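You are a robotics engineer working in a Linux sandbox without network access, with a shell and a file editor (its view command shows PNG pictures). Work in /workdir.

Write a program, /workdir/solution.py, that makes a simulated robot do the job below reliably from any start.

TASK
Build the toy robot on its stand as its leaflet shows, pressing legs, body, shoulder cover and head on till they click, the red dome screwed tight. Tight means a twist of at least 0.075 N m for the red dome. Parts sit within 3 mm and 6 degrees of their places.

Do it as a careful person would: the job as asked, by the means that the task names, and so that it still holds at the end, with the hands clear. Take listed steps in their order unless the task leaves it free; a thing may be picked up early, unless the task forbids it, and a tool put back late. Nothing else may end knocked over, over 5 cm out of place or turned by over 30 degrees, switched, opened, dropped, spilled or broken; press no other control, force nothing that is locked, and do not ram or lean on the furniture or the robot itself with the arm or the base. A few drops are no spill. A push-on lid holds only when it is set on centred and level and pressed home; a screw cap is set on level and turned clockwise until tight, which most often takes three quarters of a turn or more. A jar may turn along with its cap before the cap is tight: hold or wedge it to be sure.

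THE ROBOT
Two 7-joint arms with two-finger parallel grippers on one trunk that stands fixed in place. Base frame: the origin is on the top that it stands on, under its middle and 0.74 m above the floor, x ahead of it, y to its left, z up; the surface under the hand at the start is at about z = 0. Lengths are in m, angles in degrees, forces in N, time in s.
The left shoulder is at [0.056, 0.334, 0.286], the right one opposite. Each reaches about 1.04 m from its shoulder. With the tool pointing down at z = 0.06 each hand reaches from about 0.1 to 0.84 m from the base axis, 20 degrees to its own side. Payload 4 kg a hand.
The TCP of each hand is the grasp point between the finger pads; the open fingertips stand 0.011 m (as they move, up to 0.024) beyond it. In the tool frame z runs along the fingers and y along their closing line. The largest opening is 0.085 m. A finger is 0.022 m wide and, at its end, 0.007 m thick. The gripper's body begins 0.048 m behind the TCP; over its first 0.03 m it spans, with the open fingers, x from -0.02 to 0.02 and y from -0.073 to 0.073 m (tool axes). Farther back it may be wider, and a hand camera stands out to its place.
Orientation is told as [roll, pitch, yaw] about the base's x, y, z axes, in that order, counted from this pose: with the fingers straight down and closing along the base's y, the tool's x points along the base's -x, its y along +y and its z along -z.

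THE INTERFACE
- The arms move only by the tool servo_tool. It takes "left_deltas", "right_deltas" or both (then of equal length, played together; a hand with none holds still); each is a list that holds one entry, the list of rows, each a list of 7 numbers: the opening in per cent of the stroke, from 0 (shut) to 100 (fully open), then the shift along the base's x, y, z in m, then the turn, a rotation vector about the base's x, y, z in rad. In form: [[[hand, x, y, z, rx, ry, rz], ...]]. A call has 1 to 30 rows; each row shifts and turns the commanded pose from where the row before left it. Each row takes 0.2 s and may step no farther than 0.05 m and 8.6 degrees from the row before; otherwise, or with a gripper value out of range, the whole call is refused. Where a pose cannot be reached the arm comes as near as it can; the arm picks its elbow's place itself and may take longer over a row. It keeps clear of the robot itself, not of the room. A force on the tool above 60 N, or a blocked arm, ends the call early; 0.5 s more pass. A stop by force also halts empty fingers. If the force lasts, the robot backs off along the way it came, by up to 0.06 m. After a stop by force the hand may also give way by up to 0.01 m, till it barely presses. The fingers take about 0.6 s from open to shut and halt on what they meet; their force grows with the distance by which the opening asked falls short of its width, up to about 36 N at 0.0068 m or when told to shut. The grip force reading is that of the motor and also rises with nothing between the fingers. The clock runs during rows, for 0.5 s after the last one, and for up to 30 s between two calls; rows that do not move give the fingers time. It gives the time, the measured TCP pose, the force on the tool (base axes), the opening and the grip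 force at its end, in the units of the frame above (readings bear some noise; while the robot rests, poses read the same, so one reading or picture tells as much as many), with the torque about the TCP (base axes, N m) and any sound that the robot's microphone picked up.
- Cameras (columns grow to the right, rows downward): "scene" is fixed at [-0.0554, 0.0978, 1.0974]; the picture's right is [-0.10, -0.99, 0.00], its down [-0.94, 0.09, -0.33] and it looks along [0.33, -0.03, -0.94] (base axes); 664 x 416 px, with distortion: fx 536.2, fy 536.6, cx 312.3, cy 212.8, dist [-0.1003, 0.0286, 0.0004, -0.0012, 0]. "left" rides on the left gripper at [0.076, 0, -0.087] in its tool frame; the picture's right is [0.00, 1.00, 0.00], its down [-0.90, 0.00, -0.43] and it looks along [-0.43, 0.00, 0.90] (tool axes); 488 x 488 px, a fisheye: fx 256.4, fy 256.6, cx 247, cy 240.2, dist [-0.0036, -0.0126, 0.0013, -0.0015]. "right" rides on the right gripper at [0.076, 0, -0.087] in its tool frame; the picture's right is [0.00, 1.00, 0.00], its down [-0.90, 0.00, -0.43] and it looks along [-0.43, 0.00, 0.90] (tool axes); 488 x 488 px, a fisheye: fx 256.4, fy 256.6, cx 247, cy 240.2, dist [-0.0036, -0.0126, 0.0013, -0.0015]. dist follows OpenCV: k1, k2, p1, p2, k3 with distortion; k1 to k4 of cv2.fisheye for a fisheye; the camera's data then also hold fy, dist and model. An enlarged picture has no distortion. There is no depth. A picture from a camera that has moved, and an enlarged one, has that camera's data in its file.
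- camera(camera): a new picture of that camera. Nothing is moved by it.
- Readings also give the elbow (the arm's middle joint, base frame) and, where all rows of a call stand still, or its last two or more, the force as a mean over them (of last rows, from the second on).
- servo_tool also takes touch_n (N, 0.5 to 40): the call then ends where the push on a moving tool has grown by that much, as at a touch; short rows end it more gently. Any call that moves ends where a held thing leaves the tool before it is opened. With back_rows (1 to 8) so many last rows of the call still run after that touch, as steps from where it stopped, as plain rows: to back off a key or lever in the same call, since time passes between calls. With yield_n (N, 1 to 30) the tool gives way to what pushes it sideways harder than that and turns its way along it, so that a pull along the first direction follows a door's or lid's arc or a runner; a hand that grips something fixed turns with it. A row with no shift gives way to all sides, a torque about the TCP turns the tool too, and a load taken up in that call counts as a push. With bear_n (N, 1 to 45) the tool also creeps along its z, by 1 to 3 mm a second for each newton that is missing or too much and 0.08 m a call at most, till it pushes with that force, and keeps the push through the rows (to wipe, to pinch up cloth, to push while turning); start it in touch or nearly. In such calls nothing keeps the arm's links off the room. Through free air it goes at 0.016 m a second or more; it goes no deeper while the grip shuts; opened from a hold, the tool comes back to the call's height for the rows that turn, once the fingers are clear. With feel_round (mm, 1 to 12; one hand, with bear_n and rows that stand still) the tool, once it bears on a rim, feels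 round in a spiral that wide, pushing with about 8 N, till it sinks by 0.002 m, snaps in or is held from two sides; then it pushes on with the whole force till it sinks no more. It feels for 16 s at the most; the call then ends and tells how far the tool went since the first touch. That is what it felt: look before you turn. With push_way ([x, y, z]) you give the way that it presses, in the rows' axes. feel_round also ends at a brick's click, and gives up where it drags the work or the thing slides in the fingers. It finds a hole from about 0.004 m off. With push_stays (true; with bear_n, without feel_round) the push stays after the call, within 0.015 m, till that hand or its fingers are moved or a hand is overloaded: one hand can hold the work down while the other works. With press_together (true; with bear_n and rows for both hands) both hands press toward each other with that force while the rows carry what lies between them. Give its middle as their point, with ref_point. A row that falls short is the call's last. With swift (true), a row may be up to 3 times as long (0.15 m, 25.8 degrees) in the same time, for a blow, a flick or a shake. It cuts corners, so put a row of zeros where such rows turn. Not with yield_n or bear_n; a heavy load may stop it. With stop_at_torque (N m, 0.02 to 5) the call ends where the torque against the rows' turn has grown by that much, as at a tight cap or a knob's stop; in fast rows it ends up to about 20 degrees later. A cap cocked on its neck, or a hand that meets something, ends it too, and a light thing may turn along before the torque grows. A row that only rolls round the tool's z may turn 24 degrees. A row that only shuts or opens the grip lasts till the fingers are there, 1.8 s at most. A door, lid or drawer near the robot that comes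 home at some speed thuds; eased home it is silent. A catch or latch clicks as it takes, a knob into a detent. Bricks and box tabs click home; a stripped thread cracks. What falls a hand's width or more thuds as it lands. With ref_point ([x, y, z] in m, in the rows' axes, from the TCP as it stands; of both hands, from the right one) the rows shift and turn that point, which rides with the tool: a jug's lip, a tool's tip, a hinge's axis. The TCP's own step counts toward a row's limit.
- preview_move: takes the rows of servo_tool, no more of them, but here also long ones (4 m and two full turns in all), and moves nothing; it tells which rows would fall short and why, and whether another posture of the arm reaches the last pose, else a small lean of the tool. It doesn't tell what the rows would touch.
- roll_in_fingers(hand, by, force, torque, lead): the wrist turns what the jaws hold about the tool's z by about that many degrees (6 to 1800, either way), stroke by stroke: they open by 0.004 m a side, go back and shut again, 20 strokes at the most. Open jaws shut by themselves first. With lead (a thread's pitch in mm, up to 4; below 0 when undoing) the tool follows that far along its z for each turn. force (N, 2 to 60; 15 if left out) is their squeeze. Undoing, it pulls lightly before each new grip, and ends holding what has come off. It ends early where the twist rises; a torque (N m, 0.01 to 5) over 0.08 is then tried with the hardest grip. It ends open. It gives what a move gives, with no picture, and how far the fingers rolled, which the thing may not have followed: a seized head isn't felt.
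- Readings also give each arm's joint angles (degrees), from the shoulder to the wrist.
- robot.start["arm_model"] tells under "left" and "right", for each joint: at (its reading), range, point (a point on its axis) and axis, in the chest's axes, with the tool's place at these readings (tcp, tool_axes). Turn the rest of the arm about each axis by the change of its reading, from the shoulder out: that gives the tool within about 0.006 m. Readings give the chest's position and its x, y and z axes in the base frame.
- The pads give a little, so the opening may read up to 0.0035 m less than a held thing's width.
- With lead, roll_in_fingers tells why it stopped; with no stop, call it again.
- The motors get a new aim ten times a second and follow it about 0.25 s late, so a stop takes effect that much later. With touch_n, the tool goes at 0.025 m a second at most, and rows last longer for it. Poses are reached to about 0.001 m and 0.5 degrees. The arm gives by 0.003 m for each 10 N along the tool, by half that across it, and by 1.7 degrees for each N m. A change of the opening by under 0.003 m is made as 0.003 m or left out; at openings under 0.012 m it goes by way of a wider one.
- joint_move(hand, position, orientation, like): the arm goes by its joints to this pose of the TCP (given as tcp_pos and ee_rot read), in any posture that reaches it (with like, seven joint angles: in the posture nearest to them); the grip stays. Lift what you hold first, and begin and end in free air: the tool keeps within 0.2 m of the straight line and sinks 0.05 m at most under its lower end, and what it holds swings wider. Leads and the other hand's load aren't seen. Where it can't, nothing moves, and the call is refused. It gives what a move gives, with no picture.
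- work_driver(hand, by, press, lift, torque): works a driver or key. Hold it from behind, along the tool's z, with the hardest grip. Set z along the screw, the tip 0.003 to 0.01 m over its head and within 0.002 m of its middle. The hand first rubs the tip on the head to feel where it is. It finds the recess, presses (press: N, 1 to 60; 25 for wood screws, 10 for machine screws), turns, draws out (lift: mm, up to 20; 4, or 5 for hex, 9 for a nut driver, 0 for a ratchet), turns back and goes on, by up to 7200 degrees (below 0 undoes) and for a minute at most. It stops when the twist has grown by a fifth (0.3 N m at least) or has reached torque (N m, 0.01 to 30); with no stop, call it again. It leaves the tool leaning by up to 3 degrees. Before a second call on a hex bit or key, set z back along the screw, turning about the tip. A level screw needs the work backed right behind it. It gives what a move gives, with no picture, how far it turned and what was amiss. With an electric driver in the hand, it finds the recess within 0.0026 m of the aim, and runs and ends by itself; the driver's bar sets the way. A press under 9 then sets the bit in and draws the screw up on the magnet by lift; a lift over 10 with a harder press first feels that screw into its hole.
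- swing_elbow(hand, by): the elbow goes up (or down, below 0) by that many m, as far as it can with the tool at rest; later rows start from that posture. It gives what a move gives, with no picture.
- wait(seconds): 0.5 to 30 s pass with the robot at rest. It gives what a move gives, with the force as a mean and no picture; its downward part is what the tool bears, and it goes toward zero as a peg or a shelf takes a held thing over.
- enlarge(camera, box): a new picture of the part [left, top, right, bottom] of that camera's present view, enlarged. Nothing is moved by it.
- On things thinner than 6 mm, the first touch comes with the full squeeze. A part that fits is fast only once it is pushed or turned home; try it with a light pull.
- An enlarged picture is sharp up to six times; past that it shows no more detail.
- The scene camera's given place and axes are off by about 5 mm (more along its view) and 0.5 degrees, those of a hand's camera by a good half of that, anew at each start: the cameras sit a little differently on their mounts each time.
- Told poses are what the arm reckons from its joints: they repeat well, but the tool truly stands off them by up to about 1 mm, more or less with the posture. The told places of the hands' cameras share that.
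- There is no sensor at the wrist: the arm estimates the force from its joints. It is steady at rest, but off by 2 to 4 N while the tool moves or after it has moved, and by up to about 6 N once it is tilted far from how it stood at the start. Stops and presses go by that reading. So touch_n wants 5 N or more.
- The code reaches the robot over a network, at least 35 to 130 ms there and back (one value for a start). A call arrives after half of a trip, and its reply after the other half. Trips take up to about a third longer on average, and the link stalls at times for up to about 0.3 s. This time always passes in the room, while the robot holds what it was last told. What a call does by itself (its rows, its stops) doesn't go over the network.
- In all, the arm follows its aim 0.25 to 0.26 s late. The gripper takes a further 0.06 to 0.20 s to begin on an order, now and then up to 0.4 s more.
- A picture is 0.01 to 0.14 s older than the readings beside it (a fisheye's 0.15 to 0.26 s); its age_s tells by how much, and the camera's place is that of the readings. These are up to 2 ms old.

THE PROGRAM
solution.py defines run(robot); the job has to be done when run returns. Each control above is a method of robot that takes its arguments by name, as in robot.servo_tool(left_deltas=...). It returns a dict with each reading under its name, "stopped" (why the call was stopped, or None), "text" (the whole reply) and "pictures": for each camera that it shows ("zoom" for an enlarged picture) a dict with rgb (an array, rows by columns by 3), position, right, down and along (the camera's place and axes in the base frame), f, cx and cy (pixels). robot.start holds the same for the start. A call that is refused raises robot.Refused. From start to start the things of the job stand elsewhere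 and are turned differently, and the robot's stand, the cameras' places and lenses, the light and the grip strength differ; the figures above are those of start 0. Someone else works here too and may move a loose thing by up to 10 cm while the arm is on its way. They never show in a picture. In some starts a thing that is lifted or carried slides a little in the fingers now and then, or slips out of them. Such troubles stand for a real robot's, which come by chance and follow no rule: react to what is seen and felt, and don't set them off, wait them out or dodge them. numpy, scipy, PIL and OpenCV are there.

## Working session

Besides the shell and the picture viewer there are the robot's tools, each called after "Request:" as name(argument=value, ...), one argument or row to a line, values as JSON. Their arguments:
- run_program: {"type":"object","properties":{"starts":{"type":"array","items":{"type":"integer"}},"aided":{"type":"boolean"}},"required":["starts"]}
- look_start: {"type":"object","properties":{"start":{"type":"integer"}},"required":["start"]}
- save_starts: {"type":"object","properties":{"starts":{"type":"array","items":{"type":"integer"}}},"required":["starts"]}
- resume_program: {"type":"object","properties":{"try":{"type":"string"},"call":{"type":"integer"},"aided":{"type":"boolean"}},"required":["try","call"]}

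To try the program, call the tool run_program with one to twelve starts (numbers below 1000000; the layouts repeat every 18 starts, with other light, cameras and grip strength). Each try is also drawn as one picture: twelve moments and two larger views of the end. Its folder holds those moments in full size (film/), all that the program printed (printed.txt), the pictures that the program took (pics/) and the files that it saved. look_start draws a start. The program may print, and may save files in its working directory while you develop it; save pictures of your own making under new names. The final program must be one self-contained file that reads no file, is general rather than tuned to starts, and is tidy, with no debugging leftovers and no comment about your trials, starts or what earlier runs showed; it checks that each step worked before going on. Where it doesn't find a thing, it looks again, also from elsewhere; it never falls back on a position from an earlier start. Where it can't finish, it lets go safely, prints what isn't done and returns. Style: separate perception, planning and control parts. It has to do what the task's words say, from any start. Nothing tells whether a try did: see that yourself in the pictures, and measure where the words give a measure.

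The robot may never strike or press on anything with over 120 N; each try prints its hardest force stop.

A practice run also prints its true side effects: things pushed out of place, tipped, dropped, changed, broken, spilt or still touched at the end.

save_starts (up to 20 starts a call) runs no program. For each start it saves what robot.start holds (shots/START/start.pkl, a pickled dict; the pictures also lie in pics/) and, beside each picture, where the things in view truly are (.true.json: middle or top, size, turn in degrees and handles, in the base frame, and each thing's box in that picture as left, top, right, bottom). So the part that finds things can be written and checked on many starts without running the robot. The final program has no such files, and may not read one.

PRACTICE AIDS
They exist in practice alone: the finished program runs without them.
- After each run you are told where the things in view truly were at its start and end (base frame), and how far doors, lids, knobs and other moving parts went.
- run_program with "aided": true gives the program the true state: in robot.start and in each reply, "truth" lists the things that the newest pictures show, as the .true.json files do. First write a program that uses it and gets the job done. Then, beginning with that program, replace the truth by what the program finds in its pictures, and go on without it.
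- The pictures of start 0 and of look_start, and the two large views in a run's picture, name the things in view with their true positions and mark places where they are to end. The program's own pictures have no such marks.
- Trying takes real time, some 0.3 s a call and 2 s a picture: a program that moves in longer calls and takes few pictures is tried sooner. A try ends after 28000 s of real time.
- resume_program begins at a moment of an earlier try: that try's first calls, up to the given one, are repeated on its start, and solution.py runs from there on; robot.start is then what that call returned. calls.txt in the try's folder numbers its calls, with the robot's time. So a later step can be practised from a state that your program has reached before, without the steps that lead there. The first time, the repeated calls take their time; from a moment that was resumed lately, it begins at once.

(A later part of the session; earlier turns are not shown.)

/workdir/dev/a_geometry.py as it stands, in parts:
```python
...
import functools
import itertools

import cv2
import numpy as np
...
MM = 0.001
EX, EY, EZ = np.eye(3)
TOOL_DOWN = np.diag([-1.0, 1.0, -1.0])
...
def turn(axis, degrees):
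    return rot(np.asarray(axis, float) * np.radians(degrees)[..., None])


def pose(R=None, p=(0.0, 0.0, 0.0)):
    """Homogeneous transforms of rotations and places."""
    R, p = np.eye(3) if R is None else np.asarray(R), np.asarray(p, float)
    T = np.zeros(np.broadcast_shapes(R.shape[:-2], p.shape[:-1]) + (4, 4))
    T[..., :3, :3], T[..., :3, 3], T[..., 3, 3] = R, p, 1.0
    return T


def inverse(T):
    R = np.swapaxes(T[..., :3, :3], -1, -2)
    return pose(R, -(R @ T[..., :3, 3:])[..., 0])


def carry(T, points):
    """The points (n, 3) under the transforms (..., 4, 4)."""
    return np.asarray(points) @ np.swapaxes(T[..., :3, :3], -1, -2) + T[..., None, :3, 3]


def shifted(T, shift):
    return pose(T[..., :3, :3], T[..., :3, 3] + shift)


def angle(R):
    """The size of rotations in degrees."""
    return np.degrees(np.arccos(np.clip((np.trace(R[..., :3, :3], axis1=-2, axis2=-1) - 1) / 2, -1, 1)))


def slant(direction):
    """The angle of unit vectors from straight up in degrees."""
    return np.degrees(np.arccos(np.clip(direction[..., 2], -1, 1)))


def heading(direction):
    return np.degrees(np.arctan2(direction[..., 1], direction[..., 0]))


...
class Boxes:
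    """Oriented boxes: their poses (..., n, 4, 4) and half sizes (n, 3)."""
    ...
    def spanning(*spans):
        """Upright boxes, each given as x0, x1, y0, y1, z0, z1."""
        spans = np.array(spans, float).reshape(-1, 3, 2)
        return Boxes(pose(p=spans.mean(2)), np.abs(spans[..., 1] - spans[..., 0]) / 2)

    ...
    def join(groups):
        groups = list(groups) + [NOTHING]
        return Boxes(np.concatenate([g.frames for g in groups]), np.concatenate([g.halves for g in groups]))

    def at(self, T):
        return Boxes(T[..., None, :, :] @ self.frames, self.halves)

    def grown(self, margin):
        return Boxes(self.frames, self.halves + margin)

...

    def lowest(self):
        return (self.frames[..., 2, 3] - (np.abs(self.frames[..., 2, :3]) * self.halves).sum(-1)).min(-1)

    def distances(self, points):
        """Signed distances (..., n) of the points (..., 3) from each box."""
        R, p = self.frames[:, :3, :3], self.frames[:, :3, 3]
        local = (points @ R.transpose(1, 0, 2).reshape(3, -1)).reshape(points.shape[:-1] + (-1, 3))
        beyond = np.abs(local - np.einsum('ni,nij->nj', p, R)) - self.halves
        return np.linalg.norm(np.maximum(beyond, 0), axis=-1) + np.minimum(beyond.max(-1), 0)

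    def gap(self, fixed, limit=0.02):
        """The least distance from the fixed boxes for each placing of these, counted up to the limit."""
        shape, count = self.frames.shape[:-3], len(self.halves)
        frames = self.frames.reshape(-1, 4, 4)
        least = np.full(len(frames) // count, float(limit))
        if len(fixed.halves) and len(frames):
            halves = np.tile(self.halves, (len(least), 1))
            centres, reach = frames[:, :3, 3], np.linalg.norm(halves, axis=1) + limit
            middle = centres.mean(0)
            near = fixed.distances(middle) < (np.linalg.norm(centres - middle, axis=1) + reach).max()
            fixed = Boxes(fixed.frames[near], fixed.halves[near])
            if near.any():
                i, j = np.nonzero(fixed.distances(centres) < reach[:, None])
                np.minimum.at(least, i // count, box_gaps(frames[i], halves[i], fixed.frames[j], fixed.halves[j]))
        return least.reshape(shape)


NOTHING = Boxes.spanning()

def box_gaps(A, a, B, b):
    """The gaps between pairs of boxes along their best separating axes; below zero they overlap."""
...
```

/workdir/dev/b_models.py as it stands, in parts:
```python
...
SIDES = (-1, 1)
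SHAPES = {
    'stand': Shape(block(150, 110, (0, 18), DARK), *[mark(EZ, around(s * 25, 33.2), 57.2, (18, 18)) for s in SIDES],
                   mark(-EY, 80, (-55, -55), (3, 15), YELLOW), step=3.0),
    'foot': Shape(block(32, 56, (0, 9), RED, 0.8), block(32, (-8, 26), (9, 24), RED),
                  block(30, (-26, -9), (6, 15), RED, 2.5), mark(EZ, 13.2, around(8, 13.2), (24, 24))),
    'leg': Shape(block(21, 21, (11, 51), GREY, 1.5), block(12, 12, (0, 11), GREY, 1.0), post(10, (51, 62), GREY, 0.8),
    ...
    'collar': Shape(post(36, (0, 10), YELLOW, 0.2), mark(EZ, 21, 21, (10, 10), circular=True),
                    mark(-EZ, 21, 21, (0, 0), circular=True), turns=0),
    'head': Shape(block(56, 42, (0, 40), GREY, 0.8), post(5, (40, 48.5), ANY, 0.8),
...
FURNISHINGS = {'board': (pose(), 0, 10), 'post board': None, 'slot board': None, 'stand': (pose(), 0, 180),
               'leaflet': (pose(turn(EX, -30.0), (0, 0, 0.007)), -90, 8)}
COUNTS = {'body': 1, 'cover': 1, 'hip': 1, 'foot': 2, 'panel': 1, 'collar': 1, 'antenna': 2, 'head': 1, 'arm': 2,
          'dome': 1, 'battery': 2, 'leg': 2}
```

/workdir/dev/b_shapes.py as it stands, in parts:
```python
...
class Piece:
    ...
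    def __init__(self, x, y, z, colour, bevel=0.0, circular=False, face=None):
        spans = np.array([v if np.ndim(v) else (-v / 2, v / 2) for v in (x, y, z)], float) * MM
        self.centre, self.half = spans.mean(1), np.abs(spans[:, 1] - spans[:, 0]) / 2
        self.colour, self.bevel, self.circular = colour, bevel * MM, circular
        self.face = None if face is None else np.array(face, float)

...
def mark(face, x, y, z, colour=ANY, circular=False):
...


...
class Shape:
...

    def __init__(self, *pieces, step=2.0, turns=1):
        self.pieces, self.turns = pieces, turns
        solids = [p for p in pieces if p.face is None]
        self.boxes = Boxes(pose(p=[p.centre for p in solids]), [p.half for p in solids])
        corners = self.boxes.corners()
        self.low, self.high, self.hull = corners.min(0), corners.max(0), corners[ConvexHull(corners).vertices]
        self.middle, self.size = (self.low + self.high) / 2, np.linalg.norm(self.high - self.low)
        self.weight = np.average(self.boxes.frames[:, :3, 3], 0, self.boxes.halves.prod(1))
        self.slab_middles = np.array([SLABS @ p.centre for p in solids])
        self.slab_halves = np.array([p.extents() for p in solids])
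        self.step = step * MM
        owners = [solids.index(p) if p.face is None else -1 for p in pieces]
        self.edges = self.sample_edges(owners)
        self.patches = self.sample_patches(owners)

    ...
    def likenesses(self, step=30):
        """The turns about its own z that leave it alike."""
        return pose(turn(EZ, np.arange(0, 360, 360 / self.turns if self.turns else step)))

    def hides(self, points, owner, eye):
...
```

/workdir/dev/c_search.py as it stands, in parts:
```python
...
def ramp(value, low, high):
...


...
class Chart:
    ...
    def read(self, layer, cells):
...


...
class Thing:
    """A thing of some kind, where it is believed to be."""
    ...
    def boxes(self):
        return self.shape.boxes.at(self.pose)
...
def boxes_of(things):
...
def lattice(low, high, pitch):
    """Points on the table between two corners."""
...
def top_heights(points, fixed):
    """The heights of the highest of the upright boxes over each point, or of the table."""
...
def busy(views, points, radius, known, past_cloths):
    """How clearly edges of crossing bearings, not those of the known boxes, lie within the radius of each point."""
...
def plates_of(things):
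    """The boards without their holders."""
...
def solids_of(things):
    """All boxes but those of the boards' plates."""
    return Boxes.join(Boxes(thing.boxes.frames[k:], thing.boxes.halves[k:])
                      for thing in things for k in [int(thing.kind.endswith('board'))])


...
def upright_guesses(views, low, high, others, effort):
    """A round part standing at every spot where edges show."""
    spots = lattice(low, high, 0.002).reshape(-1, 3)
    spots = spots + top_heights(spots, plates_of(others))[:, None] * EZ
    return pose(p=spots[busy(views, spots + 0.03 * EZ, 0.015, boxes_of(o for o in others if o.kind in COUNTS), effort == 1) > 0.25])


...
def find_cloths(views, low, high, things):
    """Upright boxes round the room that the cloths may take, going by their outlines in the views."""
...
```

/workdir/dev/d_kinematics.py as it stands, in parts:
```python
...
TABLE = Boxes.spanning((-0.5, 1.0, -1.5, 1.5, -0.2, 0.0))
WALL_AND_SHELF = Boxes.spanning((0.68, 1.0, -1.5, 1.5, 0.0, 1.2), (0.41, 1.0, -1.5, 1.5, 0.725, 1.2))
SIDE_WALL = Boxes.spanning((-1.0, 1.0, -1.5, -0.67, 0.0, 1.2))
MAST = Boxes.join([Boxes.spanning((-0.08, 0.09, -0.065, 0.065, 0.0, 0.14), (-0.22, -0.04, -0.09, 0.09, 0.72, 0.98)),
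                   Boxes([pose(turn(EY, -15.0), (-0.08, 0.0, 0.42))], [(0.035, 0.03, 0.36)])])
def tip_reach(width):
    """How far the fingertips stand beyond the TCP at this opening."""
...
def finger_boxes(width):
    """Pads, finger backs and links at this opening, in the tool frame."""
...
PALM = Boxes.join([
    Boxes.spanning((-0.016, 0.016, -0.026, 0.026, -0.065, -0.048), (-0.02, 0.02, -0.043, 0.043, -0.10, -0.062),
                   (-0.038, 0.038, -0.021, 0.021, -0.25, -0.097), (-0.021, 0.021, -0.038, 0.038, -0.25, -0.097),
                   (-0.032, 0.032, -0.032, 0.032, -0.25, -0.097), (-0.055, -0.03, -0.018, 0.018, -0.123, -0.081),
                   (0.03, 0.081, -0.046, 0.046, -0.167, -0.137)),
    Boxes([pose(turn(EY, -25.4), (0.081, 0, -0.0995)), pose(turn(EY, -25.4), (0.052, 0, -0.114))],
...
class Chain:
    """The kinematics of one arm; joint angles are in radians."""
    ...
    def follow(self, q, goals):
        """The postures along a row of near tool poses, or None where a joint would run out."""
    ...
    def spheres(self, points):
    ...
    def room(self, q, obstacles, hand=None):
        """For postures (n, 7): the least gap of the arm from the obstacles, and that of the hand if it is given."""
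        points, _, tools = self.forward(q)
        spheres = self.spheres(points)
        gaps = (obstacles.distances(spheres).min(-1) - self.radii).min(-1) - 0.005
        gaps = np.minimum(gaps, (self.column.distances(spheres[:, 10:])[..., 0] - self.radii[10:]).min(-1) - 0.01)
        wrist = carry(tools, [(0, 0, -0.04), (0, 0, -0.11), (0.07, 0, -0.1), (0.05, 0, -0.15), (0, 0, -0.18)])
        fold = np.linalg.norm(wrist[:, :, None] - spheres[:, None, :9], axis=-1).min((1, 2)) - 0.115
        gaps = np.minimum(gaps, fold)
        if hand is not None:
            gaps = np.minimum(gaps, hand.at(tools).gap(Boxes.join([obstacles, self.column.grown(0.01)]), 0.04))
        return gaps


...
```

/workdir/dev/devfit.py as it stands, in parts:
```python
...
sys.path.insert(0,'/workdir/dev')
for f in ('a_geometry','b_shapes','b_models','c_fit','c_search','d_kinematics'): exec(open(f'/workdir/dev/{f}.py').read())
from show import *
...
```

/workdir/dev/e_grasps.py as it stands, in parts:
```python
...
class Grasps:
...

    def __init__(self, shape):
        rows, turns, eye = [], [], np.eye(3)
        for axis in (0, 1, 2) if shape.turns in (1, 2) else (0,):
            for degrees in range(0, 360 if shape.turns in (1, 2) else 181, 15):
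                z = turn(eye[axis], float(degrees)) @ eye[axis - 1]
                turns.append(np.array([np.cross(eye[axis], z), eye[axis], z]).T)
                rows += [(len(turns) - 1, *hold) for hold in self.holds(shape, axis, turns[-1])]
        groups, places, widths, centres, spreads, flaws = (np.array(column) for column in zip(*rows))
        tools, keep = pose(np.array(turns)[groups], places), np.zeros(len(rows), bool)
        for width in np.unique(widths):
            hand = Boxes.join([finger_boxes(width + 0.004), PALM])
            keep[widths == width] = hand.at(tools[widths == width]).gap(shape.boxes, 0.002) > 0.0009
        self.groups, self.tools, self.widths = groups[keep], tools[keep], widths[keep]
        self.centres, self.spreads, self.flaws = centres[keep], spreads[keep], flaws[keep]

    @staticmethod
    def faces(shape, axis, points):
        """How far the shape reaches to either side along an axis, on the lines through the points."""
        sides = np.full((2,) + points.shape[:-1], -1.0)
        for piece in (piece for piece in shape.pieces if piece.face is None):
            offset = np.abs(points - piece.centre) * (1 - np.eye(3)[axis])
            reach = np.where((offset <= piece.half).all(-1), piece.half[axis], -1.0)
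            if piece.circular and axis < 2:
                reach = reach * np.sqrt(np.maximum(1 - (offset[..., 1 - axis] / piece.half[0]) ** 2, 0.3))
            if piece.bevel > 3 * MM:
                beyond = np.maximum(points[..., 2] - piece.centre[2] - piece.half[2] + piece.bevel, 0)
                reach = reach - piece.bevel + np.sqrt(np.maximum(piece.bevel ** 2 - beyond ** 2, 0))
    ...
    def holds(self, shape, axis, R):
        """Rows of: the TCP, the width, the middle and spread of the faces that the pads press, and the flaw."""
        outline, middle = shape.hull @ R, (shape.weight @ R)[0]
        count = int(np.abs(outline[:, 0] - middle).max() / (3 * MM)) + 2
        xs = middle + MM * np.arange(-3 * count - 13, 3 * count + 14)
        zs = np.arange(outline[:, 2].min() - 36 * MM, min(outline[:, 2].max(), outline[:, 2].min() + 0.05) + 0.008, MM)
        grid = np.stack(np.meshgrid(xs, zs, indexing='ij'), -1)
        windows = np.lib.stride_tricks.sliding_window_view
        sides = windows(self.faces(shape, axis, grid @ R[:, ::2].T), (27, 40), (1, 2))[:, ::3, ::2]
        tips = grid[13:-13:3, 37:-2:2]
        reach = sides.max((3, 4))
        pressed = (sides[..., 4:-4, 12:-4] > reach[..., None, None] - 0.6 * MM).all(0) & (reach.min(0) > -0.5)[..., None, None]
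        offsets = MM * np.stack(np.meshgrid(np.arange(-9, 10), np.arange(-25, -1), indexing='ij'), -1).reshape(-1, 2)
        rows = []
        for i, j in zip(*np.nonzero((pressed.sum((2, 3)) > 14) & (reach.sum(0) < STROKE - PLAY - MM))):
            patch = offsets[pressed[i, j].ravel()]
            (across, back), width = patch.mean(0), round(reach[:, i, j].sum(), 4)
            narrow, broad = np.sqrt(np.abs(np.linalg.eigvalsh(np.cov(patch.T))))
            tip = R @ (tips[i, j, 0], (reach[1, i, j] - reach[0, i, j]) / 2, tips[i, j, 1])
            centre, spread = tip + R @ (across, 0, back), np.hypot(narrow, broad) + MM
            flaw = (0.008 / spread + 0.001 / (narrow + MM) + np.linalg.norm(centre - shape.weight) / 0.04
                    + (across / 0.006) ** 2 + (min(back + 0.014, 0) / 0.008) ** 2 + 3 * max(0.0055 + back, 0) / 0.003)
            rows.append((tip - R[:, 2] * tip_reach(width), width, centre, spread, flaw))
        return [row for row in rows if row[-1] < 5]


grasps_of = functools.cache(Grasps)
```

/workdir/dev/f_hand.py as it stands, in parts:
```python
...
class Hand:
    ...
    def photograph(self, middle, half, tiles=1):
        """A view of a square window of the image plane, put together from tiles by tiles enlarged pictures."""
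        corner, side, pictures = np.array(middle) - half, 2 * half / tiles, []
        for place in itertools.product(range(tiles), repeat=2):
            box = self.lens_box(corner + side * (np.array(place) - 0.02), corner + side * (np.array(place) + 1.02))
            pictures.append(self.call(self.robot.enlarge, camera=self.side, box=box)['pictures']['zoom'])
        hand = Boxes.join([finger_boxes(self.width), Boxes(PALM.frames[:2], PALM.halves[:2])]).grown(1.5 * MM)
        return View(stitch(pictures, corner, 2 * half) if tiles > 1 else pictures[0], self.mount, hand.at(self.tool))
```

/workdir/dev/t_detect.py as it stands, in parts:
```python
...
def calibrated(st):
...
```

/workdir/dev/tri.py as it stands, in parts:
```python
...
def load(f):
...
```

```bash
cd /workdir/dev; python3 - <<'E'
import re
s=open('b_shapes.py').read()
s=s.replace('''    def __init__(self, *pieces, step=2.0, turns=1):
        self.pieces, self.turns = pieces, turns
''','''    def __init__(self, *pieces, step=2.0, turns=1, reversible=False):
        self.pieces, self.turns, self.reversible = pieces, turns, reversible
''')
s=s.replace('''        """The turns about its own z that leave it alike."""
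        return pose(turn(EZ, np.arange(0, 360, 360 / self.turns if self.turns else step)))
''','''        """The turns that leave it alike."""
        turns = pose(turn(EZ, np.arange(0, 360, 360 / self.turns if self.turns else step)))
        return np.concatenate([turns, turns @ pose(turn(EX, 180.0), 2 * self.middle)]) if self.reversible else turns

    def likest(self, T, goal):
        """The pose T, turned as near to the goal as leaves the shape alike."""
        options = T @ self.likenesses(1)
        return options[angle(inverse(goal) @ options).argmin()]
''')
open('b_shapes.py','w').write(s)
s=open('b_models.py').read()
s=s.replace("mark(-EZ, 21, 21, (0, 0), circular=True), turns=0),","mark(-EZ, 21, 21, (0, 0), circular=True), turns=0, reversible=True),")
s+='''

class Joint(NamedTuple):
    """Where parts of a kind sit on their host, how deep they enter it, how far they may slide home by themselves."""
    host: str
    places: list
    entry: float
    drop: float = 0.0
    clicks: bool = False


def at(x, y, z, degrees=0.0):
    return pose(turn(EZ, degrees), MM * np.array([x, y, z]))


LEAFLET = {
    'foot': Joint('stand', [at(s * 25, 0, 10) for s in SIDES], 8 * MM),
    'leg': Joint('foot', [at(0, 8, 13)], 11 * MM, clicks=True),
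    'hip': Joint('leg', [at(0, 0, 51)], 11 * MM),
    'body': Joint('hip', [at(0, 0, 18)], 10 * MM, clicks=True),
    'battery': Joint('body', [at(s * 17.5, 7, 12) for s in SIDES], 50 * MM, 20 * MM),
    'panel': Joint('body', [at(0, -25.5, 10)], 28 * MM, 20 * MM),
    'cover': Joint('body', [at(0, 0, 62)], 8 * MM, clicks=True),
    'arm': Joint('body', [at(-62.2, 0, -22), at(62.2, 0, -22, 180.0)], 14 * MM),
    'collar': Joint('cover', [at(0, 0, 20)], 22 * MM, 14 * MM),
    'head': Joint('cover', [at(0, 0, 30)], 12 * MM, clicks=True),
    'dome': Joint('head', [at(0, 0, 40)], 8.5 * MM),
    'antenna': Joint('head', [at(s * 21.7, 0, 30) for s in SIDES], 10 * MM),
}
HOLDERS = {
    'arm': Joint('post board', [at(x, -83 - s * 17, 13, s * 90.0) for x in (0, 80) for s in SIDES], 14 * MM),
    'panel': Joint('slot board', [at(-75 + s * 1.5, 70, 10, -s * 90.0) for s in SIDES], 16.5 * MM, 8 * MM),
}
'''
open('b_models.py','w').write(s)
s=open('a_geometry.py').read()
s=s.replace("import itertools\n","import itertools\nfrom typing import NamedTuple\n",1)
open('a_geometry.py','w').write(s)

s=open('e_grasps.py').read()
a=s.index("    def __init__(self, shape):"); b=s.index("    @staticmethod\n    def faces")
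s=s[:a]+'''    def __init__(self, shape):
        rows, eye = [], np.eye(3)
        ways = [(axis, degrees) for axis in ((0, 1, 2) if shape.turns in (1, 2) else (0,))
                for degrees in np.arange(0.0, 360 if shape.turns in (1, 2) else 181, 15)]
        for group, (axis, degrees) in enumerate(ways):
            z = turn(eye[axis], degrees) @ eye[axis - 1]
            holds = self.holds(shape, axis, np.array([np.cross(eye[axis], z), eye[axis], z]).T)
            rows += [(group, *hold) for hold in self.thinned(shape, holds)]
        self.groups, self.tools, self.widths, self.centres, self.spreads, self.flaws = map(np.array, zip(*rows))

    @staticmethod
    def thinned(shape, holds):
        """The best of the holds that are not too near each other and in which only the pads touch the shape."""
        clear = np.zeros(len(holds), bool)
        tools, widths = np.array([hold[0] for hold in holds]), np.array([hold[1] for hold in holds])
        for width in np.unique(widths):
            hand = Boxes.join([finger_boxes(width + 0.004), PALM])
            clear[widths == width] = hand.at(tools[widths == width]).gap(shape.boxes, 0.002) > 0.0009
        kept, pitch = [], np.array([2.0, 1.0, 1.0]) * max(shape.size / 30, 1.9 * MM)
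        for k in np.argsort([hold[-1] for hold in holds]):
            if clear[k]:
                kept.append(holds[k])
                clear &= (np.abs((tools[:, :3, 3] - tools[k, :3, 3]) @ tools[k, :3, :3]) > pitch).any(1)
        return kept

'''+s[b:]
s=s.replace('''        pressed = (sides[..., 4:-4, 12:-4] > reach[..., None, None] - 0.6 * MM).all(0) & (reach.min(0) > -0.5)[..., None, None]
''','''        pressed = (sides[..., 4:-4, 12:-4] > np.maximum(reach, -0.5)[..., None, None] - 0.6 * MM).all(0)
''')
s=s.replace("rows.append((tip - R[:, 2] * tip_reach(width), width, centre, spread, flaw))","rows.append((pose(R, tip - R[:, 2] * tip_reach(width)), width, centre, spread, flaw))")
s=s.replace("Rows of: the TCP, the width","Rows of: the tool's pose, the width").replace("if row[-1] < 5]","if row[-1] < 4.5]")
open('e_grasps.py','w').write(s)
E
cat > /tmp/g.py <<'E'
exec(open('/workdir/dev/devfit.py').read()); exec(open('/workdir/dev/e_grasps.py').read())
for k in COUNTS:
    t=time.time(); g=grasps_of(SHAPES[k]); print(k,len(g.flaws),len(set(g.groups)),np.unique(g.widths)*1000,g.flaws.min().round(2),round(time.time()-t,1))
E
python3 /tmp/g.py
```

```text
body 2036 72 [20. 22. 50. 56. 62. 70.] 0.99 2.4
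cover 4224 72 [14. 20. 42. 50. 70.] 1.01 2.1
hip 3851 53 [16. 18. 28. 30. 34.] 1.07 1.4
foot 4479 72 [15. 24. 32. 34. 52. 56.] 0.99 1.6
panel 3623 72 [ 3. 18. 20. 28. 44. 50.] 1.13 1.2
collar 350 13 [36.] 1.88 0.1
antenna 547 13 [ 8.   8.3 12. ] 1.58 0.1
head 6498 72 [40.  42.  48.5 56. ] 0.97 2.3
arm 1946 57 [ 8.  12.  16.  17.  21.  24.  29.5 32.  34. ] 1.23 1.5
dome 385 13 [22.] 1.95 0.1
battery 1003 13 [14.] 1.28 0.2
leg 765 13 [12. 21. 22.] 0.97 0.3
```

```bash
cd /workdir/dev; python3 - <<'E'
s=open('a_geometry.py').read()
a=s.index("        shape, count = self.frames.shape[:-3]"); b=s.index("NOTHING = ")
s=s[:a]+'''        count, radii = len(self.halves), np.linalg.norm(self.halves, axis=1) + limit
        placings = self.frames.reshape(-1, count, 4, 4)
        least = np.full(len(placings), float(limit))
        for first in range(0, len(placings) if len(fixed.halves) else 0, 150):
            frames = placings[first:first + 150]
            centres = frames[..., :3, 3]
            middle = centres.mean((0, 1))
            near = fixed[fixed.distances(middle) < (np.linalg.norm(centres - middle, axis=-1) + radii).max()]
            if len(near.halves):
                i, j, k = np.nonzero(near.distances(centres) < radii[:, None])
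                np.minimum.at(least, first + i, box_gaps(frames[i, j], self.halves[j], near.frames[k], near.halves[k]))
        return least.reshape(self.frames.shape[:-3])


'''+s[b:]
s=s.replace('''    def at(self, T):
''','''    def __getitem__(self, index):
        return Boxes(self.frames[index], self.halves[index])

    def at(self, T):
''')
open('a_geometry.py','w').write(s)
s=open('c_search.py').read()
s=s.replace('''    return Boxes.join(Boxes(thing.boxes.frames[k:], thing.boxes.halves[k:])
                      for thing in things for k in [int(thing.kind.endswith('board'))])''','''    return Boxes.join(thing.boxes[int(thing.kind.endswith('board')):] for thing in things)''')
s=s.replace('''    return pose(p=spots[busy(views, spots + 0.03 * EZ, 0.015, boxes_of(o for o in others if o.kind in COUNTS), effort == 1) > 0.25])''','''    parts = boxes_of(other for other in others if other.kind in COUNTS)
    return pose(p=spots[busy(views, spots + 0.03 * EZ, 0.015, parts, effort == 1) > 0.25])''')
open('c_search.py','w').write(s)
s=open('f_hand.py').read()
s=s.replace("Boxes(PALM.frames[:2], PALM.halves[:2])","PALM[:2]")
open('f_hand.py','w').write(s)
s=open('d_kinematics.py').read()
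s=s.replace('''        spheres = self.spheres(points)
        gaps = (obstacles.distances(spheres).min(-1) - self.radii).min(-1) - 0.005
''','''        spheres = self.spheres(points)
        tall = obstacles[obstacles.highest() > min(spheres[..., 2].min(initial=1.0) - 0.1, 0.5)]
        gaps = (tall.distances(spheres).min(-1) - self.radii).min(-1) - 0.005
''')
open('d_kinematics.py','w').write(s)
s=open('a_geometry.py').read()
s=s.replace('''    def lowest(self):
        return (self.frames[..., 2, 3] - (np.abs(self.frames[..., 2, :3]) * self.halves).sum(-1)).min(-1)
''','''    def highest(self):
        return self.frames[..., 2, 3] + (np.abs(self.frames[..., 2, :3]) * self.halves).sum(-1)
''')
open('a_geometry.py','w').write(s)
s=open('b_models.py').read()
s=s.replace('''    clicks: bool = False
''','''    clicks: bool = False
    peg: tuple = (0.0, 0.0, 0.0)
''').replace("180.0)], 14 * MM),","180.0)], 14 * MM, peg=ARM_PEG),").replace("for s in SIDES], 14 * MM),\n    'panel': Joint('slot","for s in SIDES], 14 * MM,\n                 peg=ARM_PEG),\n    'panel': Joint('slot").replace("LEAFLET = {","ARM_PEG = (17 * MM, 0.0, 58 * MM)\nLEAFLET = {")
open('b_models.py','w').write(s)
E
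grep -n "lowest()" *.py
cat > e_plan.py <<'E'


# ======================================================================================================================
# Planning: how a part gets from where it lies to its seat
# ======================================================================================================================

ROOM = Boxes.join([TABLE, WALL_AND_SHELF, SIDE_WALL, MAST])
PARKING = {'left': pose(TOOL_DOWN, (0.25, 0.75, 0.3)), 'right': pose(TOOL_DOWN, (0.25, -0.52, 0.3))}
STANDOFF, HOVER, REGRASP = 0.07, 0.04, 3.0


class Bench:
    """What stands on the table, and the corners of the part of it that has been looked over."""

    def __init__(self):
        self.things, self.cloths = [], NOTHING
        self.low = self.high = np.zeros(2)

    def of_kind(self, kind):
        return [thing for thing in self.things if thing.kind == kind]

    def others(self, *without):
        return [thing for thing in self.things if thing not in without]

    def obstacles(self, *without):
        unseen = Boxes.spanning(*[(x, 0.7, *side, 0.0, z) for x, z in ((0.0, 0.11), (0.49, 0.2), (0.54, 0.3))
                                  for side in ((-1.5, self.low[1] - 0.06), (self.high[1] + 0.06, 1.5))])
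        return Boxes.join([ROOM, unseen, self.cloths, boxes_of(self.others(*without))])

    def free_spots(self, part, count=24):
        """The level spots with the most room for a part."""
        spots = lattice((0.12, self.low[1] + 0.05), (0.46, self.high[1] - 0.05), 0.015).reshape(-1, 3)
        ring = 0.5 * part.shape.size * turn(EZ, np.arange(0.0, 360, 45)) @ EX
        heights = top_heights(spots[:, None] + ring, plates_of(self.things))
        spots = (spots + heights[:, :1] * EZ)[np.ptp(heights, axis=1) < MM]
        room = Boxes.join([solids_of(self.others(part)), self.cloths]).distances(spots + 0.015 * EZ).min(1)
        worth = np.where(room > 0.5 * part.shape.size + 0.004, np.minimum(room, 0.08), -np.inf)
        worth, kept = worth - 0.03 * np.linalg.norm(spots - part.middle, axis=1), []
        while len(kept) < count and np.isfinite(worth).any():
            kept.append(spots[worth.argmax()])
            worth[np.linalg.norm(spots - kept[-1], axis=1) < 0.04] = -np.inf
        return np.reshape(kept, (-1, 3))


class Seat:
    """A place for a part on its hosts; a part that sits on two lies in line with them."""

    def __init__(self, joint, place, hosts):
        self.joint, self.place, self.hosts = joint, place, hosts

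    @property
    def pose(self):
        poses = np.array([host.pose @ self.place for host in self.hosts])
        across = poses[0, :3, 0] if len(poses) == 1 else poses[1, :3, 3] - poses[0, :3, 3]
        across = across * np.sign(across @ poses[0, :3, 0])
        return pose(turn(EZ, heading(across)), poses[:, :3, 3].mean(0))

    def taken(self, kind, bench, *without):
        """Whether a part of this kind sits there."""
        peg = carry(self.pose, [self.joint.peg])[0]
        return any(np.linalg.norm((carry(thing.pose, [self.joint.peg])[0] - peg)[:2]) < 0.006
                   for thing in bench.of_kind(kind) if thing not in without)


def seats_on(kind, joint, hosts):
    groups = [hosts] if kind == 'hip' else [[host] for host in hosts]
    return [Seat(joint, place, group) for group in groups for place in joint.places]


@functools.cache
def jaw_boxes(width):
    """The room that the fingers take as they close on a thing of this width."""
    wide = finger_boxes(width + PLAY)
    return Boxes.join([finger_boxes(width)[:2], wide[:4], wide[4:].grown(1.5 * MM)])


def penalty(gaps, least, ample):
    return np.where(gaps < least, np.inf, ramp(gaps, ample, least))


def hand_costs(tools, widths, obstacles, strict=1.0):
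    """What it costs to have the hand at each tool pose, for its tilt and for tight room."""
    tilts, widths = slant(-tools[..., :3, 2]), np.broadcast_to(widths, tools.shape[:-2])
    costs = np.where((tilts < 95) & (tools[..., 2, 3] > 0), (tilts / 55) ** 2, np.inf)
    for width in np.unique(widths):
        chosen = np.isfinite(costs) & (widths == width)
        costs[chosen] += penalty(jaw_boxes(width).at(tools[chosen]).gap(obstacles, 0.005), 0.0015 * strict, 0.005)
    chosen = np.isfinite(costs)
    costs[chosen] += penalty(PALM.at(tools[chosen]).gap(obstacles, 0.016), 0.002 + 0.004 * strict, 0.016)
    return costs


class Arm:
    """One arm as the planner sees it, with the other one parked."""

    def __init__(self, side, chains):
        other = next(name for name in chains if name != side)
        _, postures, awkward = chains[other].postures(PARKING[other][None])
        self.side, self.chain, self.partner = side, chains[side], chains[other].boxes(postures[awkward.argmin()])

    def postures(self, tools, obstacles):
        """The postures that reach the tool poses with the arm clear: the index of the pose, the posture, its cost."""
        index, q, awkward = self.chain.postures(tools)
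        costs = awkward + penalty(self.chain.room(q, Boxes.join([obstacles, self.partner])), 0.008, 0.03)
        keep = costs < 2.5
        return index[keep], q[keep], costs[keep]

    def costs(self, tools):
        index, _, costs = self.postures(tools, ROOM)
        least = np.full(len(tools), np.inf)
        np.minimum.at(least, index, costs)
        return least

    def entrance(self, tool, shifts, hand, obstacles, near):
        """The posture at the first shift of the tool pose, if the hand can go straight from that to each shift."""
        ways = [shifted(tool, np.linspace(0, 1, 8)[1:, None] * shift) for shift in shifts]
        if hand.at(np.concatenate(ways)).gap(Boxes.join([obstacles, self.chain.column]), 0.002).min() < 0.0:
            return None
        _, postures, costs = self.postures(tool[None], obstacles)
        for q in postures[np.argsort(costs + 0.1 * np.abs(postures - near).max(1))][:4]:
            paths = [self.chain.follow(q, way) for way in ways]
            if all(path is not None and self.chain.room(path, obstacles).min() > 0.005 for path in paths):
                return paths[0][-1]
        return None


class Berth:
    """A pose in which a part is taken or left; `costs` rates it by arm, drop, likeness, grasp and half turn."""

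    def __init__(self, shape, T, obstacles, arms, seat=None):
        self.shape, self.seat, self.onward = shape, seat, np.inf
        self.drops = np.linspace(0, seat.joint.drop, 1 + int(seat.joint.drop / 0.0066)) if seat else np.zeros(1)
        self.poses = shifted(T @ shape.likenesses(), self.drops[:, None, None] * EZ)
        grasps = grasps_of(shape)
        tools = self.poses[:, :, None, None] @ (grasps.tools[:, None] @ HALF_TURN)
        costs = hand_costs(tools, grasps.widths[:, None], obstacles)
        costs += self.surcharges(grasps.tools, grasps.centres, grasps.spreads)[..., None]
        self.costs = np.array([costs + self.arm_costs(arm, tools, costs, grasps.groups) if arm else costs + 0.3
                               for arm in arms])

    def surcharges(self, holds, centres, spreads):
        """What a drop costs, and a hold that a push into the seat would twist; the dome is held from straight above."""
        poses = self.poses[:, :, None]
        if self.seat is None:
            return np.zeros(poses.shape[:2] + spreads.shape)
        R = poses[..., :3, :3]
        levers = (R @ centres[..., None] + poses[..., :3, 3:])[..., 0] - carry(self.seat.pose, [self.seat.joint.peg])
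        twists = np.abs((np.cross(levers, EZ) * (R @ holds[:, :3, 1:2])[..., 0]).sum(-1))
        costs = 0.3 * twists / spreads + 50 * self.drops[:, None, None]
        if self.shape is SHAPES['dome']:
            costs += np.where((slant(-holds[:, :3, 2]) < 6) & (np.linalg.norm(holds[:, :2, 3], axis=1) < 0.002), 0, np.inf)
        return costs

    @staticmethod
    def arm_costs(arm, tools, costs, groups):
        """The arm's costs, worked out once for all holds that turn the tool alike."""
        _, likeness, grasp, half = np.indices(costs.shape, sparse=True)
        keys = np.broadcast_to((likeness * (groups.max() + 1) + groups[grasp]) * 2 + half, costs.shape)
        order = np.argsort(costs, axis=None)[:np.isfinite(costs).sum()]
        used, first = np.unique(keys.ravel()[order], return_index=True)
        table = np.full(keys.max() + 1, np.inf)
        table[used] = arm.costs(tools.reshape(-1, 4, 4)[order[first]])
        return table[keys]

    @functools.cached_property
    def leaving(self):
        return self.costs.min((1, 2))

    @functools.cached_property
    def taking(self):
        return self.costs[:, 0].min(1) + grasps_of(self.shape).flaws[:, None]


class Pick(NamedTuple):
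    """How to take a part: its pose, the tool's pose in it and the posture from which the hand goes in."""
    arm: Arm
    pose: np.ndarray
    grasp: int
    hold: np.ndarray
    posture: np.ndarray


class Placing(NamedTuple):
    """Where to leave a part: the seat if any, its pose there, how far above that it is let go, the posture over it."""
    seat: Seat
    pose: np.ndarray
    drop: float
    posture: np.ndarray


class Itinerary:
    """The cheapest ways of a part to one of the seats, by way of a holder or the table where it needs another grip."""

    def __init__(self, bench, arms, part, seats, regrasp):
        self.bench, self.arms, self.part, self.grasps = bench, arms, part, grasps_of(part.shape)
        self.obstacles, shape = bench.obstacles(part), part.shape
        self.goals = [Berth(shape, seat.pose, self.obstacles, arms, seat) for seat in seats]
        holder = HOLDERS.get(part.kind)
        holders = seats_on(part.kind, holder, bench.of_kind(holder.host)) if holder else []
        self.stops = [Berth(shape, seat.pose, self.obstacles, arms, seat) for seat in holders
                      if not seat.taken(part.kind, bench, part) and self.fits(seat)]
        self.stops += [Berth(shape, T, TABLE, [None]) for T, margin in shape.rests
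                       if margin > 15 and (shape.turns or T[2, 2] > 0.99)]
        for goal in self.goals:
            goal.onward = 0.0
        for _ in range(3):
            self.remaining = functools.reduce(np.minimum, [b.leaving + b.onward for b in self.goals + self.stops])
            for stop in self.stops:
                stop.onward = regrasp + (stop.taking + self.remaining).min()

    def fits(self, seat):
        others = Boxes.join([boxes_of(self.bench.others(self.part, *seat.hosts)), self.bench.cloths])
        return self.part.shape.boxes.at(seat.pose).gap(others) > 0.002

    def pick(self, postures, active):
        """The best way to take the part from the arms' postures, favouring the active arm; None if there is none."""
        start = Berth(self.part.shape, self.part.pose, self.obstacles, self.arms)
        totals = start.costs[:, 0] + (self.grasps.flaws[:, None] + self.remaining)[:, None]
        totals += np.array([0.4 * (arm.side != active) for arm in self.arms])[:, None, None, None]
        for _ in range(40):
            if not np.isfinite(totals).any():
                break
            side, likeness, grasp, half = np.unravel_index(totals.argmin(), totals.shape)
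            arm, T, hold = self.arms[side], start.poses[0, likeness], self.grasps.tools[grasp] @ HALF_TURN[half]
            tool, hand = T @ hold, Boxes.join([jaw_boxes(self.grasps.widths[grasp]), PALM])
            shifts = [-STANDOFF * tool[:3, 2], STANDOFF * EZ]
            posture = arm.entrance(tool, shifts, hand, self.obstacles, postures[arm.side])
            if posture is not None and self.placing(arm, grasp, hold, posture, 1.0, totals.min()):
                return Pick(arm, T, grasp, hold, posture)
            totals[side, likeness, self.grasps.groups == self.grasps.groups[grasp], half] += 0.5
            totals[side, likeness, grasp, half] = np.inf
        return None

    def placing(self, arm, grasp, hold, near, strict=0.0, budget=np.inf):
        """The best place to leave the part that the arm holds so; None if there is none within the budget."""
        grasps, options = self.grasps, []
        for berth in self.goals + self.stops:
            costs = hand_costs(berth.poses @ hold, grasps.widths[grasp], self.obstacles if berth.seat else TABLE, strict)
            costs += berth.surcharges(hold[None], grasps.centres[[grasp]], grasps.spreads[[grasp]])[..., 0]
            if berth.seat:
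                costs += arm.costs((berth.poses @ hold).reshape(-1, 4, 4)).reshape(costs.shape)
            options += [(cost + berth.onward, berth, index) for index, cost in np.ndenumerate(costs)
                        if cost + berth.onward < budget and (berth.seat or cost == costs.min())]
        for _, berth, (drop, likeness) in sorted(options, key=lambda option: option[0])[:8]:
            T, drop = berth.poses[0, likeness], berth.drops[drop]
            for T in [T] if berth.seat else self.on_table(berth, T, arm, grasp, hold, strict):
                tool, hand = shifted(T, drop * EZ) @ hold, Boxes.join([jaw_boxes(grasps.widths[grasp]), PALM])
                shifts = [(HOVER + (berth.seat.joint.entry - drop if berth.seat else 0)) * EZ, -STANDOFF * tool[:3, 2]]
                posture = arm.entrance(tool, shifts, hand.grown((strict - 1) * MM), self.obstacles, near)
                if posture is not None:
                    return Placing(berth.seat, T, drop, posture)
        return None

    def on_table(self, berth, rest, arm, grasp, hold, strict):
        """Poses on free spots in which the part can be left so and then be taken with a better grip."""
        grasps = self.grasps
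        moves = pose(turn(EZ, np.arange(0.0, 360, 30)), self.bench.free_spots(self.part)[:, None]).reshape(-1, 4, 4)
        costs = hand_costs(moves @ rest @ hold, grasps.widths[grasp], self.obstacles, strict)
        moves, costs = moves[np.argsort(costs)[:120]], np.sort(costs)[:120]
        costs += arm.costs(moves @ rest @ hold)
        totals = berth.costs[:, 0] + (grasps.flaws[:, None] + self.remaining)[:, None]
        ceiling, onward = totals.min() + 2.0, np.full(len(moves), np.inf)
        for _ in range(6):
            side, likeness, then, half = best = np.unravel_index(totals.argmin(), totals.shape)
            if totals[best] < ceiling:
                tools = moves @ berth.poses[0, likeness] @ grasps.tools[then] @ HALF_TURN[half]
                onward = np.minimum(onward, hand_costs(tools, grasps.widths[then], self.obstacles)
                                    + self.arms[side].costs(tools) + totals[best] - berth.costs[0, 0][best[1:]])
            totals[side, :, grasps.groups == grasps.groups[then]] = np.inf
        order = np.argsort(costs + onward)[:4]
        return moves[order[np.isfinite(costs + onward)[order]]] @ rest
E
cat > t_plan.py <<'E'
exec(open('/workdir/dev/t_detect.py').read().split("if __name__")[0])
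for f in ('e_grasps','e_plan'): exec(open(f'/workdir/dev/{f}.py').read())
S0=pickle.load(open('/workdir/shots/0/start.pkl','rb'))
def bench_of(st):
    b=Bench(); b.things=[Thing(*x) for x in pickle.load(open(f'/tmp/det{st}.pkl','rb')) if x[2]>.4 or x[0] not in COUNTS]
    y=[x.middle[1] for x in b.things[:3]]; b.low,b.high=np.array((0.02,min(y)-.24)),np.array((0.53,max(y)+.24))
    if not os.path.exists(f'/tmp/cloth{st}.pkl'):
        vs=calibrated(st)[0]; c=find_cloths(vs,b.low,b.high,b.things); pickle.dump((c.frames,c.halves),open(f'/tmp/cloth{st}.pkl','wb'))
    b.cloths=Boxes(*pickle.load(open(f'/tmp/cloth{st}.pkl','rb')))
    ant=max(b.of_kind('antenna'),key=lambda t:t.middle[0]).middle
    b.things.append(Thing('leaflet',pose(turn(EZ,-90.),(ant[0]+0.1,ant[1]+0.3,0))@FURNISHINGS['leaflet'][0]))
    return b
if __name__=='__main__':
  chains={s:Chain(S0['arm_model'][s],S0['chest position']) for s in ('left','right')}; arms=[Arm(s,chains) for s in chains]
  for k in COUNTS: grasps_of(SHAPES[k])
  for st in map(int,sys.argv[1:]):
    b=bench_of(st); t0=time.time(); fitted={'stand':b.of_kind('stand')}; msg=[]; active='left'
    post={s:np.radians(S0[s+'_joint angles']) for s in chains}
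    for kind,joint in LEAFLET.items():
        fitted[kind]=[]; seats=seats_on(kind,joint,fitted[joint.host])
        while seats:
            loose=[t for t in b.of_kind(kind) if t not in fitted[kind]]; m=kind[:3]+':'
            if not loose: part=Thing(kind,np.eye(4)); b.things.append(part); m+='missing'; pick=None
            for n in range(5):
                for part in loose:
                    it=Itinerary(b,arms,part,seats,REGRASP+n); pick=it.pick(post,active)
                    if pick: break
                if not pick: m+='FAIL!!'; break
                loose=[part]; active=pick.arm.side; pl=it.placing(pick.arm,pick.grasp,pick.hold,pick.posture); post[active]=pl.posture
                m+=f"{active[0]}{slant(-(pick.pose@pick.hold)[:3,2]):.0f}>{slant(-(pl.pose@pick.hold)[:3,2]):.0f}w{it.grasps.widths[pick.grasp]*1000:.0f}"+(f'd{pl.drop*1000:.0f}' if pl.drop else '')
                part.pose=pl.pose
                if pl.seat in seats: break
                m+='[H]' if pl.seat else '[T]'
            seat=pl.seat if pick and pl.seat in seats else seats[0]
            part.pose=seat.pose; seats.remove(seat); fitted[kind].append(part); msg.append(m)
    print(st,f'{time.time()-t0:.0f}s',' '.join(msg),flush=True)
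E
timeout 500 python3 t_plan.py 0 1
```

```text
Traceback (most recent call last):
  File "/workdir/dev/t_plan.py", line 26, in <module>
    it=Itinerary(b,arms,part,seats,REGRASP+n); pick=it.pick(post,active)
                                                    ~~~~~~~^^^^^^^^^^^^^
  File "<string>", line 228, in pick
  File "<string>", line 241, in placing
  File "<string>", line 109, in costs
  File "<string>", line 104, in postures
  File "<string>", line 159, in room
  File "<string>", line 124, in distances
ValueError: cannot reshape array of size 0 into shape (0,21,newaxis,3)
```

```bash
cd /workdir/dev; python3 - <<'E'
s=open('a_geometry.py').read()
s=s.replace("local = (points @ R.transpose(1, 0, 2).reshape(3, -1)).reshape(points.shape[:-1] + (-1, 3))","local = (points @ R.transpose(1, 0, 2).reshape(3, -1)).reshape(points.shape[:-1] + p.shape)")
open('a_geometry.py','w').write(s)
s=open('devfit.py').read()
s=s.replace("for f in ('a_geometry','b_shapes','b_models','c_fit','c_search','d_kinematics'): exec(open(f'/workdir/dev/{f}.py').read())","for f in ('a_geometry','b_shapes','b_models','c_fit','c_search','d_kinematics','e_grasps','e_plan'): exec(compile(open(f'/workdir/dev/{f}.py').read(),f'/workdir/dev/{f}.py','exec'))")
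open('devfit.py','w').write(s)
s=open('t_plan.py').read()
s=s.replace("for f in ('e_grasps','e_plan'): exec(open(f'/workdir/dev/{f}.py').read())\n","")
open('t_plan.py','w').write(s)
E
timeout 500 python3 t_plan.py 0 1
```

```text
0 40s foo:r16>15w32 foo:r20>15w34 leg:r41>45w22 leg:r15>75w22 hip:r1>0w34 bod:l26>60w70[T]l0>0w50 bat:r0>0w14d20 bat:r1>0w14d20 pan:l15>15w50[T]r30>60w44d20 cov:r11>0w50 arm:l2>1w34[T]l61>30w34[H]l0>0w21 arm:r29>60w17[T]l45>60w17[T]r60>15w21 col:l1>0w36d7 hea:l10>0w56 dom:l5>0w22 ant:l14>15w12 ant:l14>15w12
1 28s foo:l1>0w32 foo:l1>0w34 leg:l45>45w22 leg:l30>60w22 hip:l0>0w16 bod:l45>45w70 bat:l3>90w14d20 bat:missingFAIL!! pan:l30>60w44d20 cov:l48>45w14 arm:r18>16w17[T]r46>45w34[H]l0>0w21 arm:l10>30w21[T]l45>30w21 col:r1>0w36[T]l0>0w36d7 hea:l14>15w56 dom:l0>0w22 ant:l14>15w12 ant:l14>15w12
```

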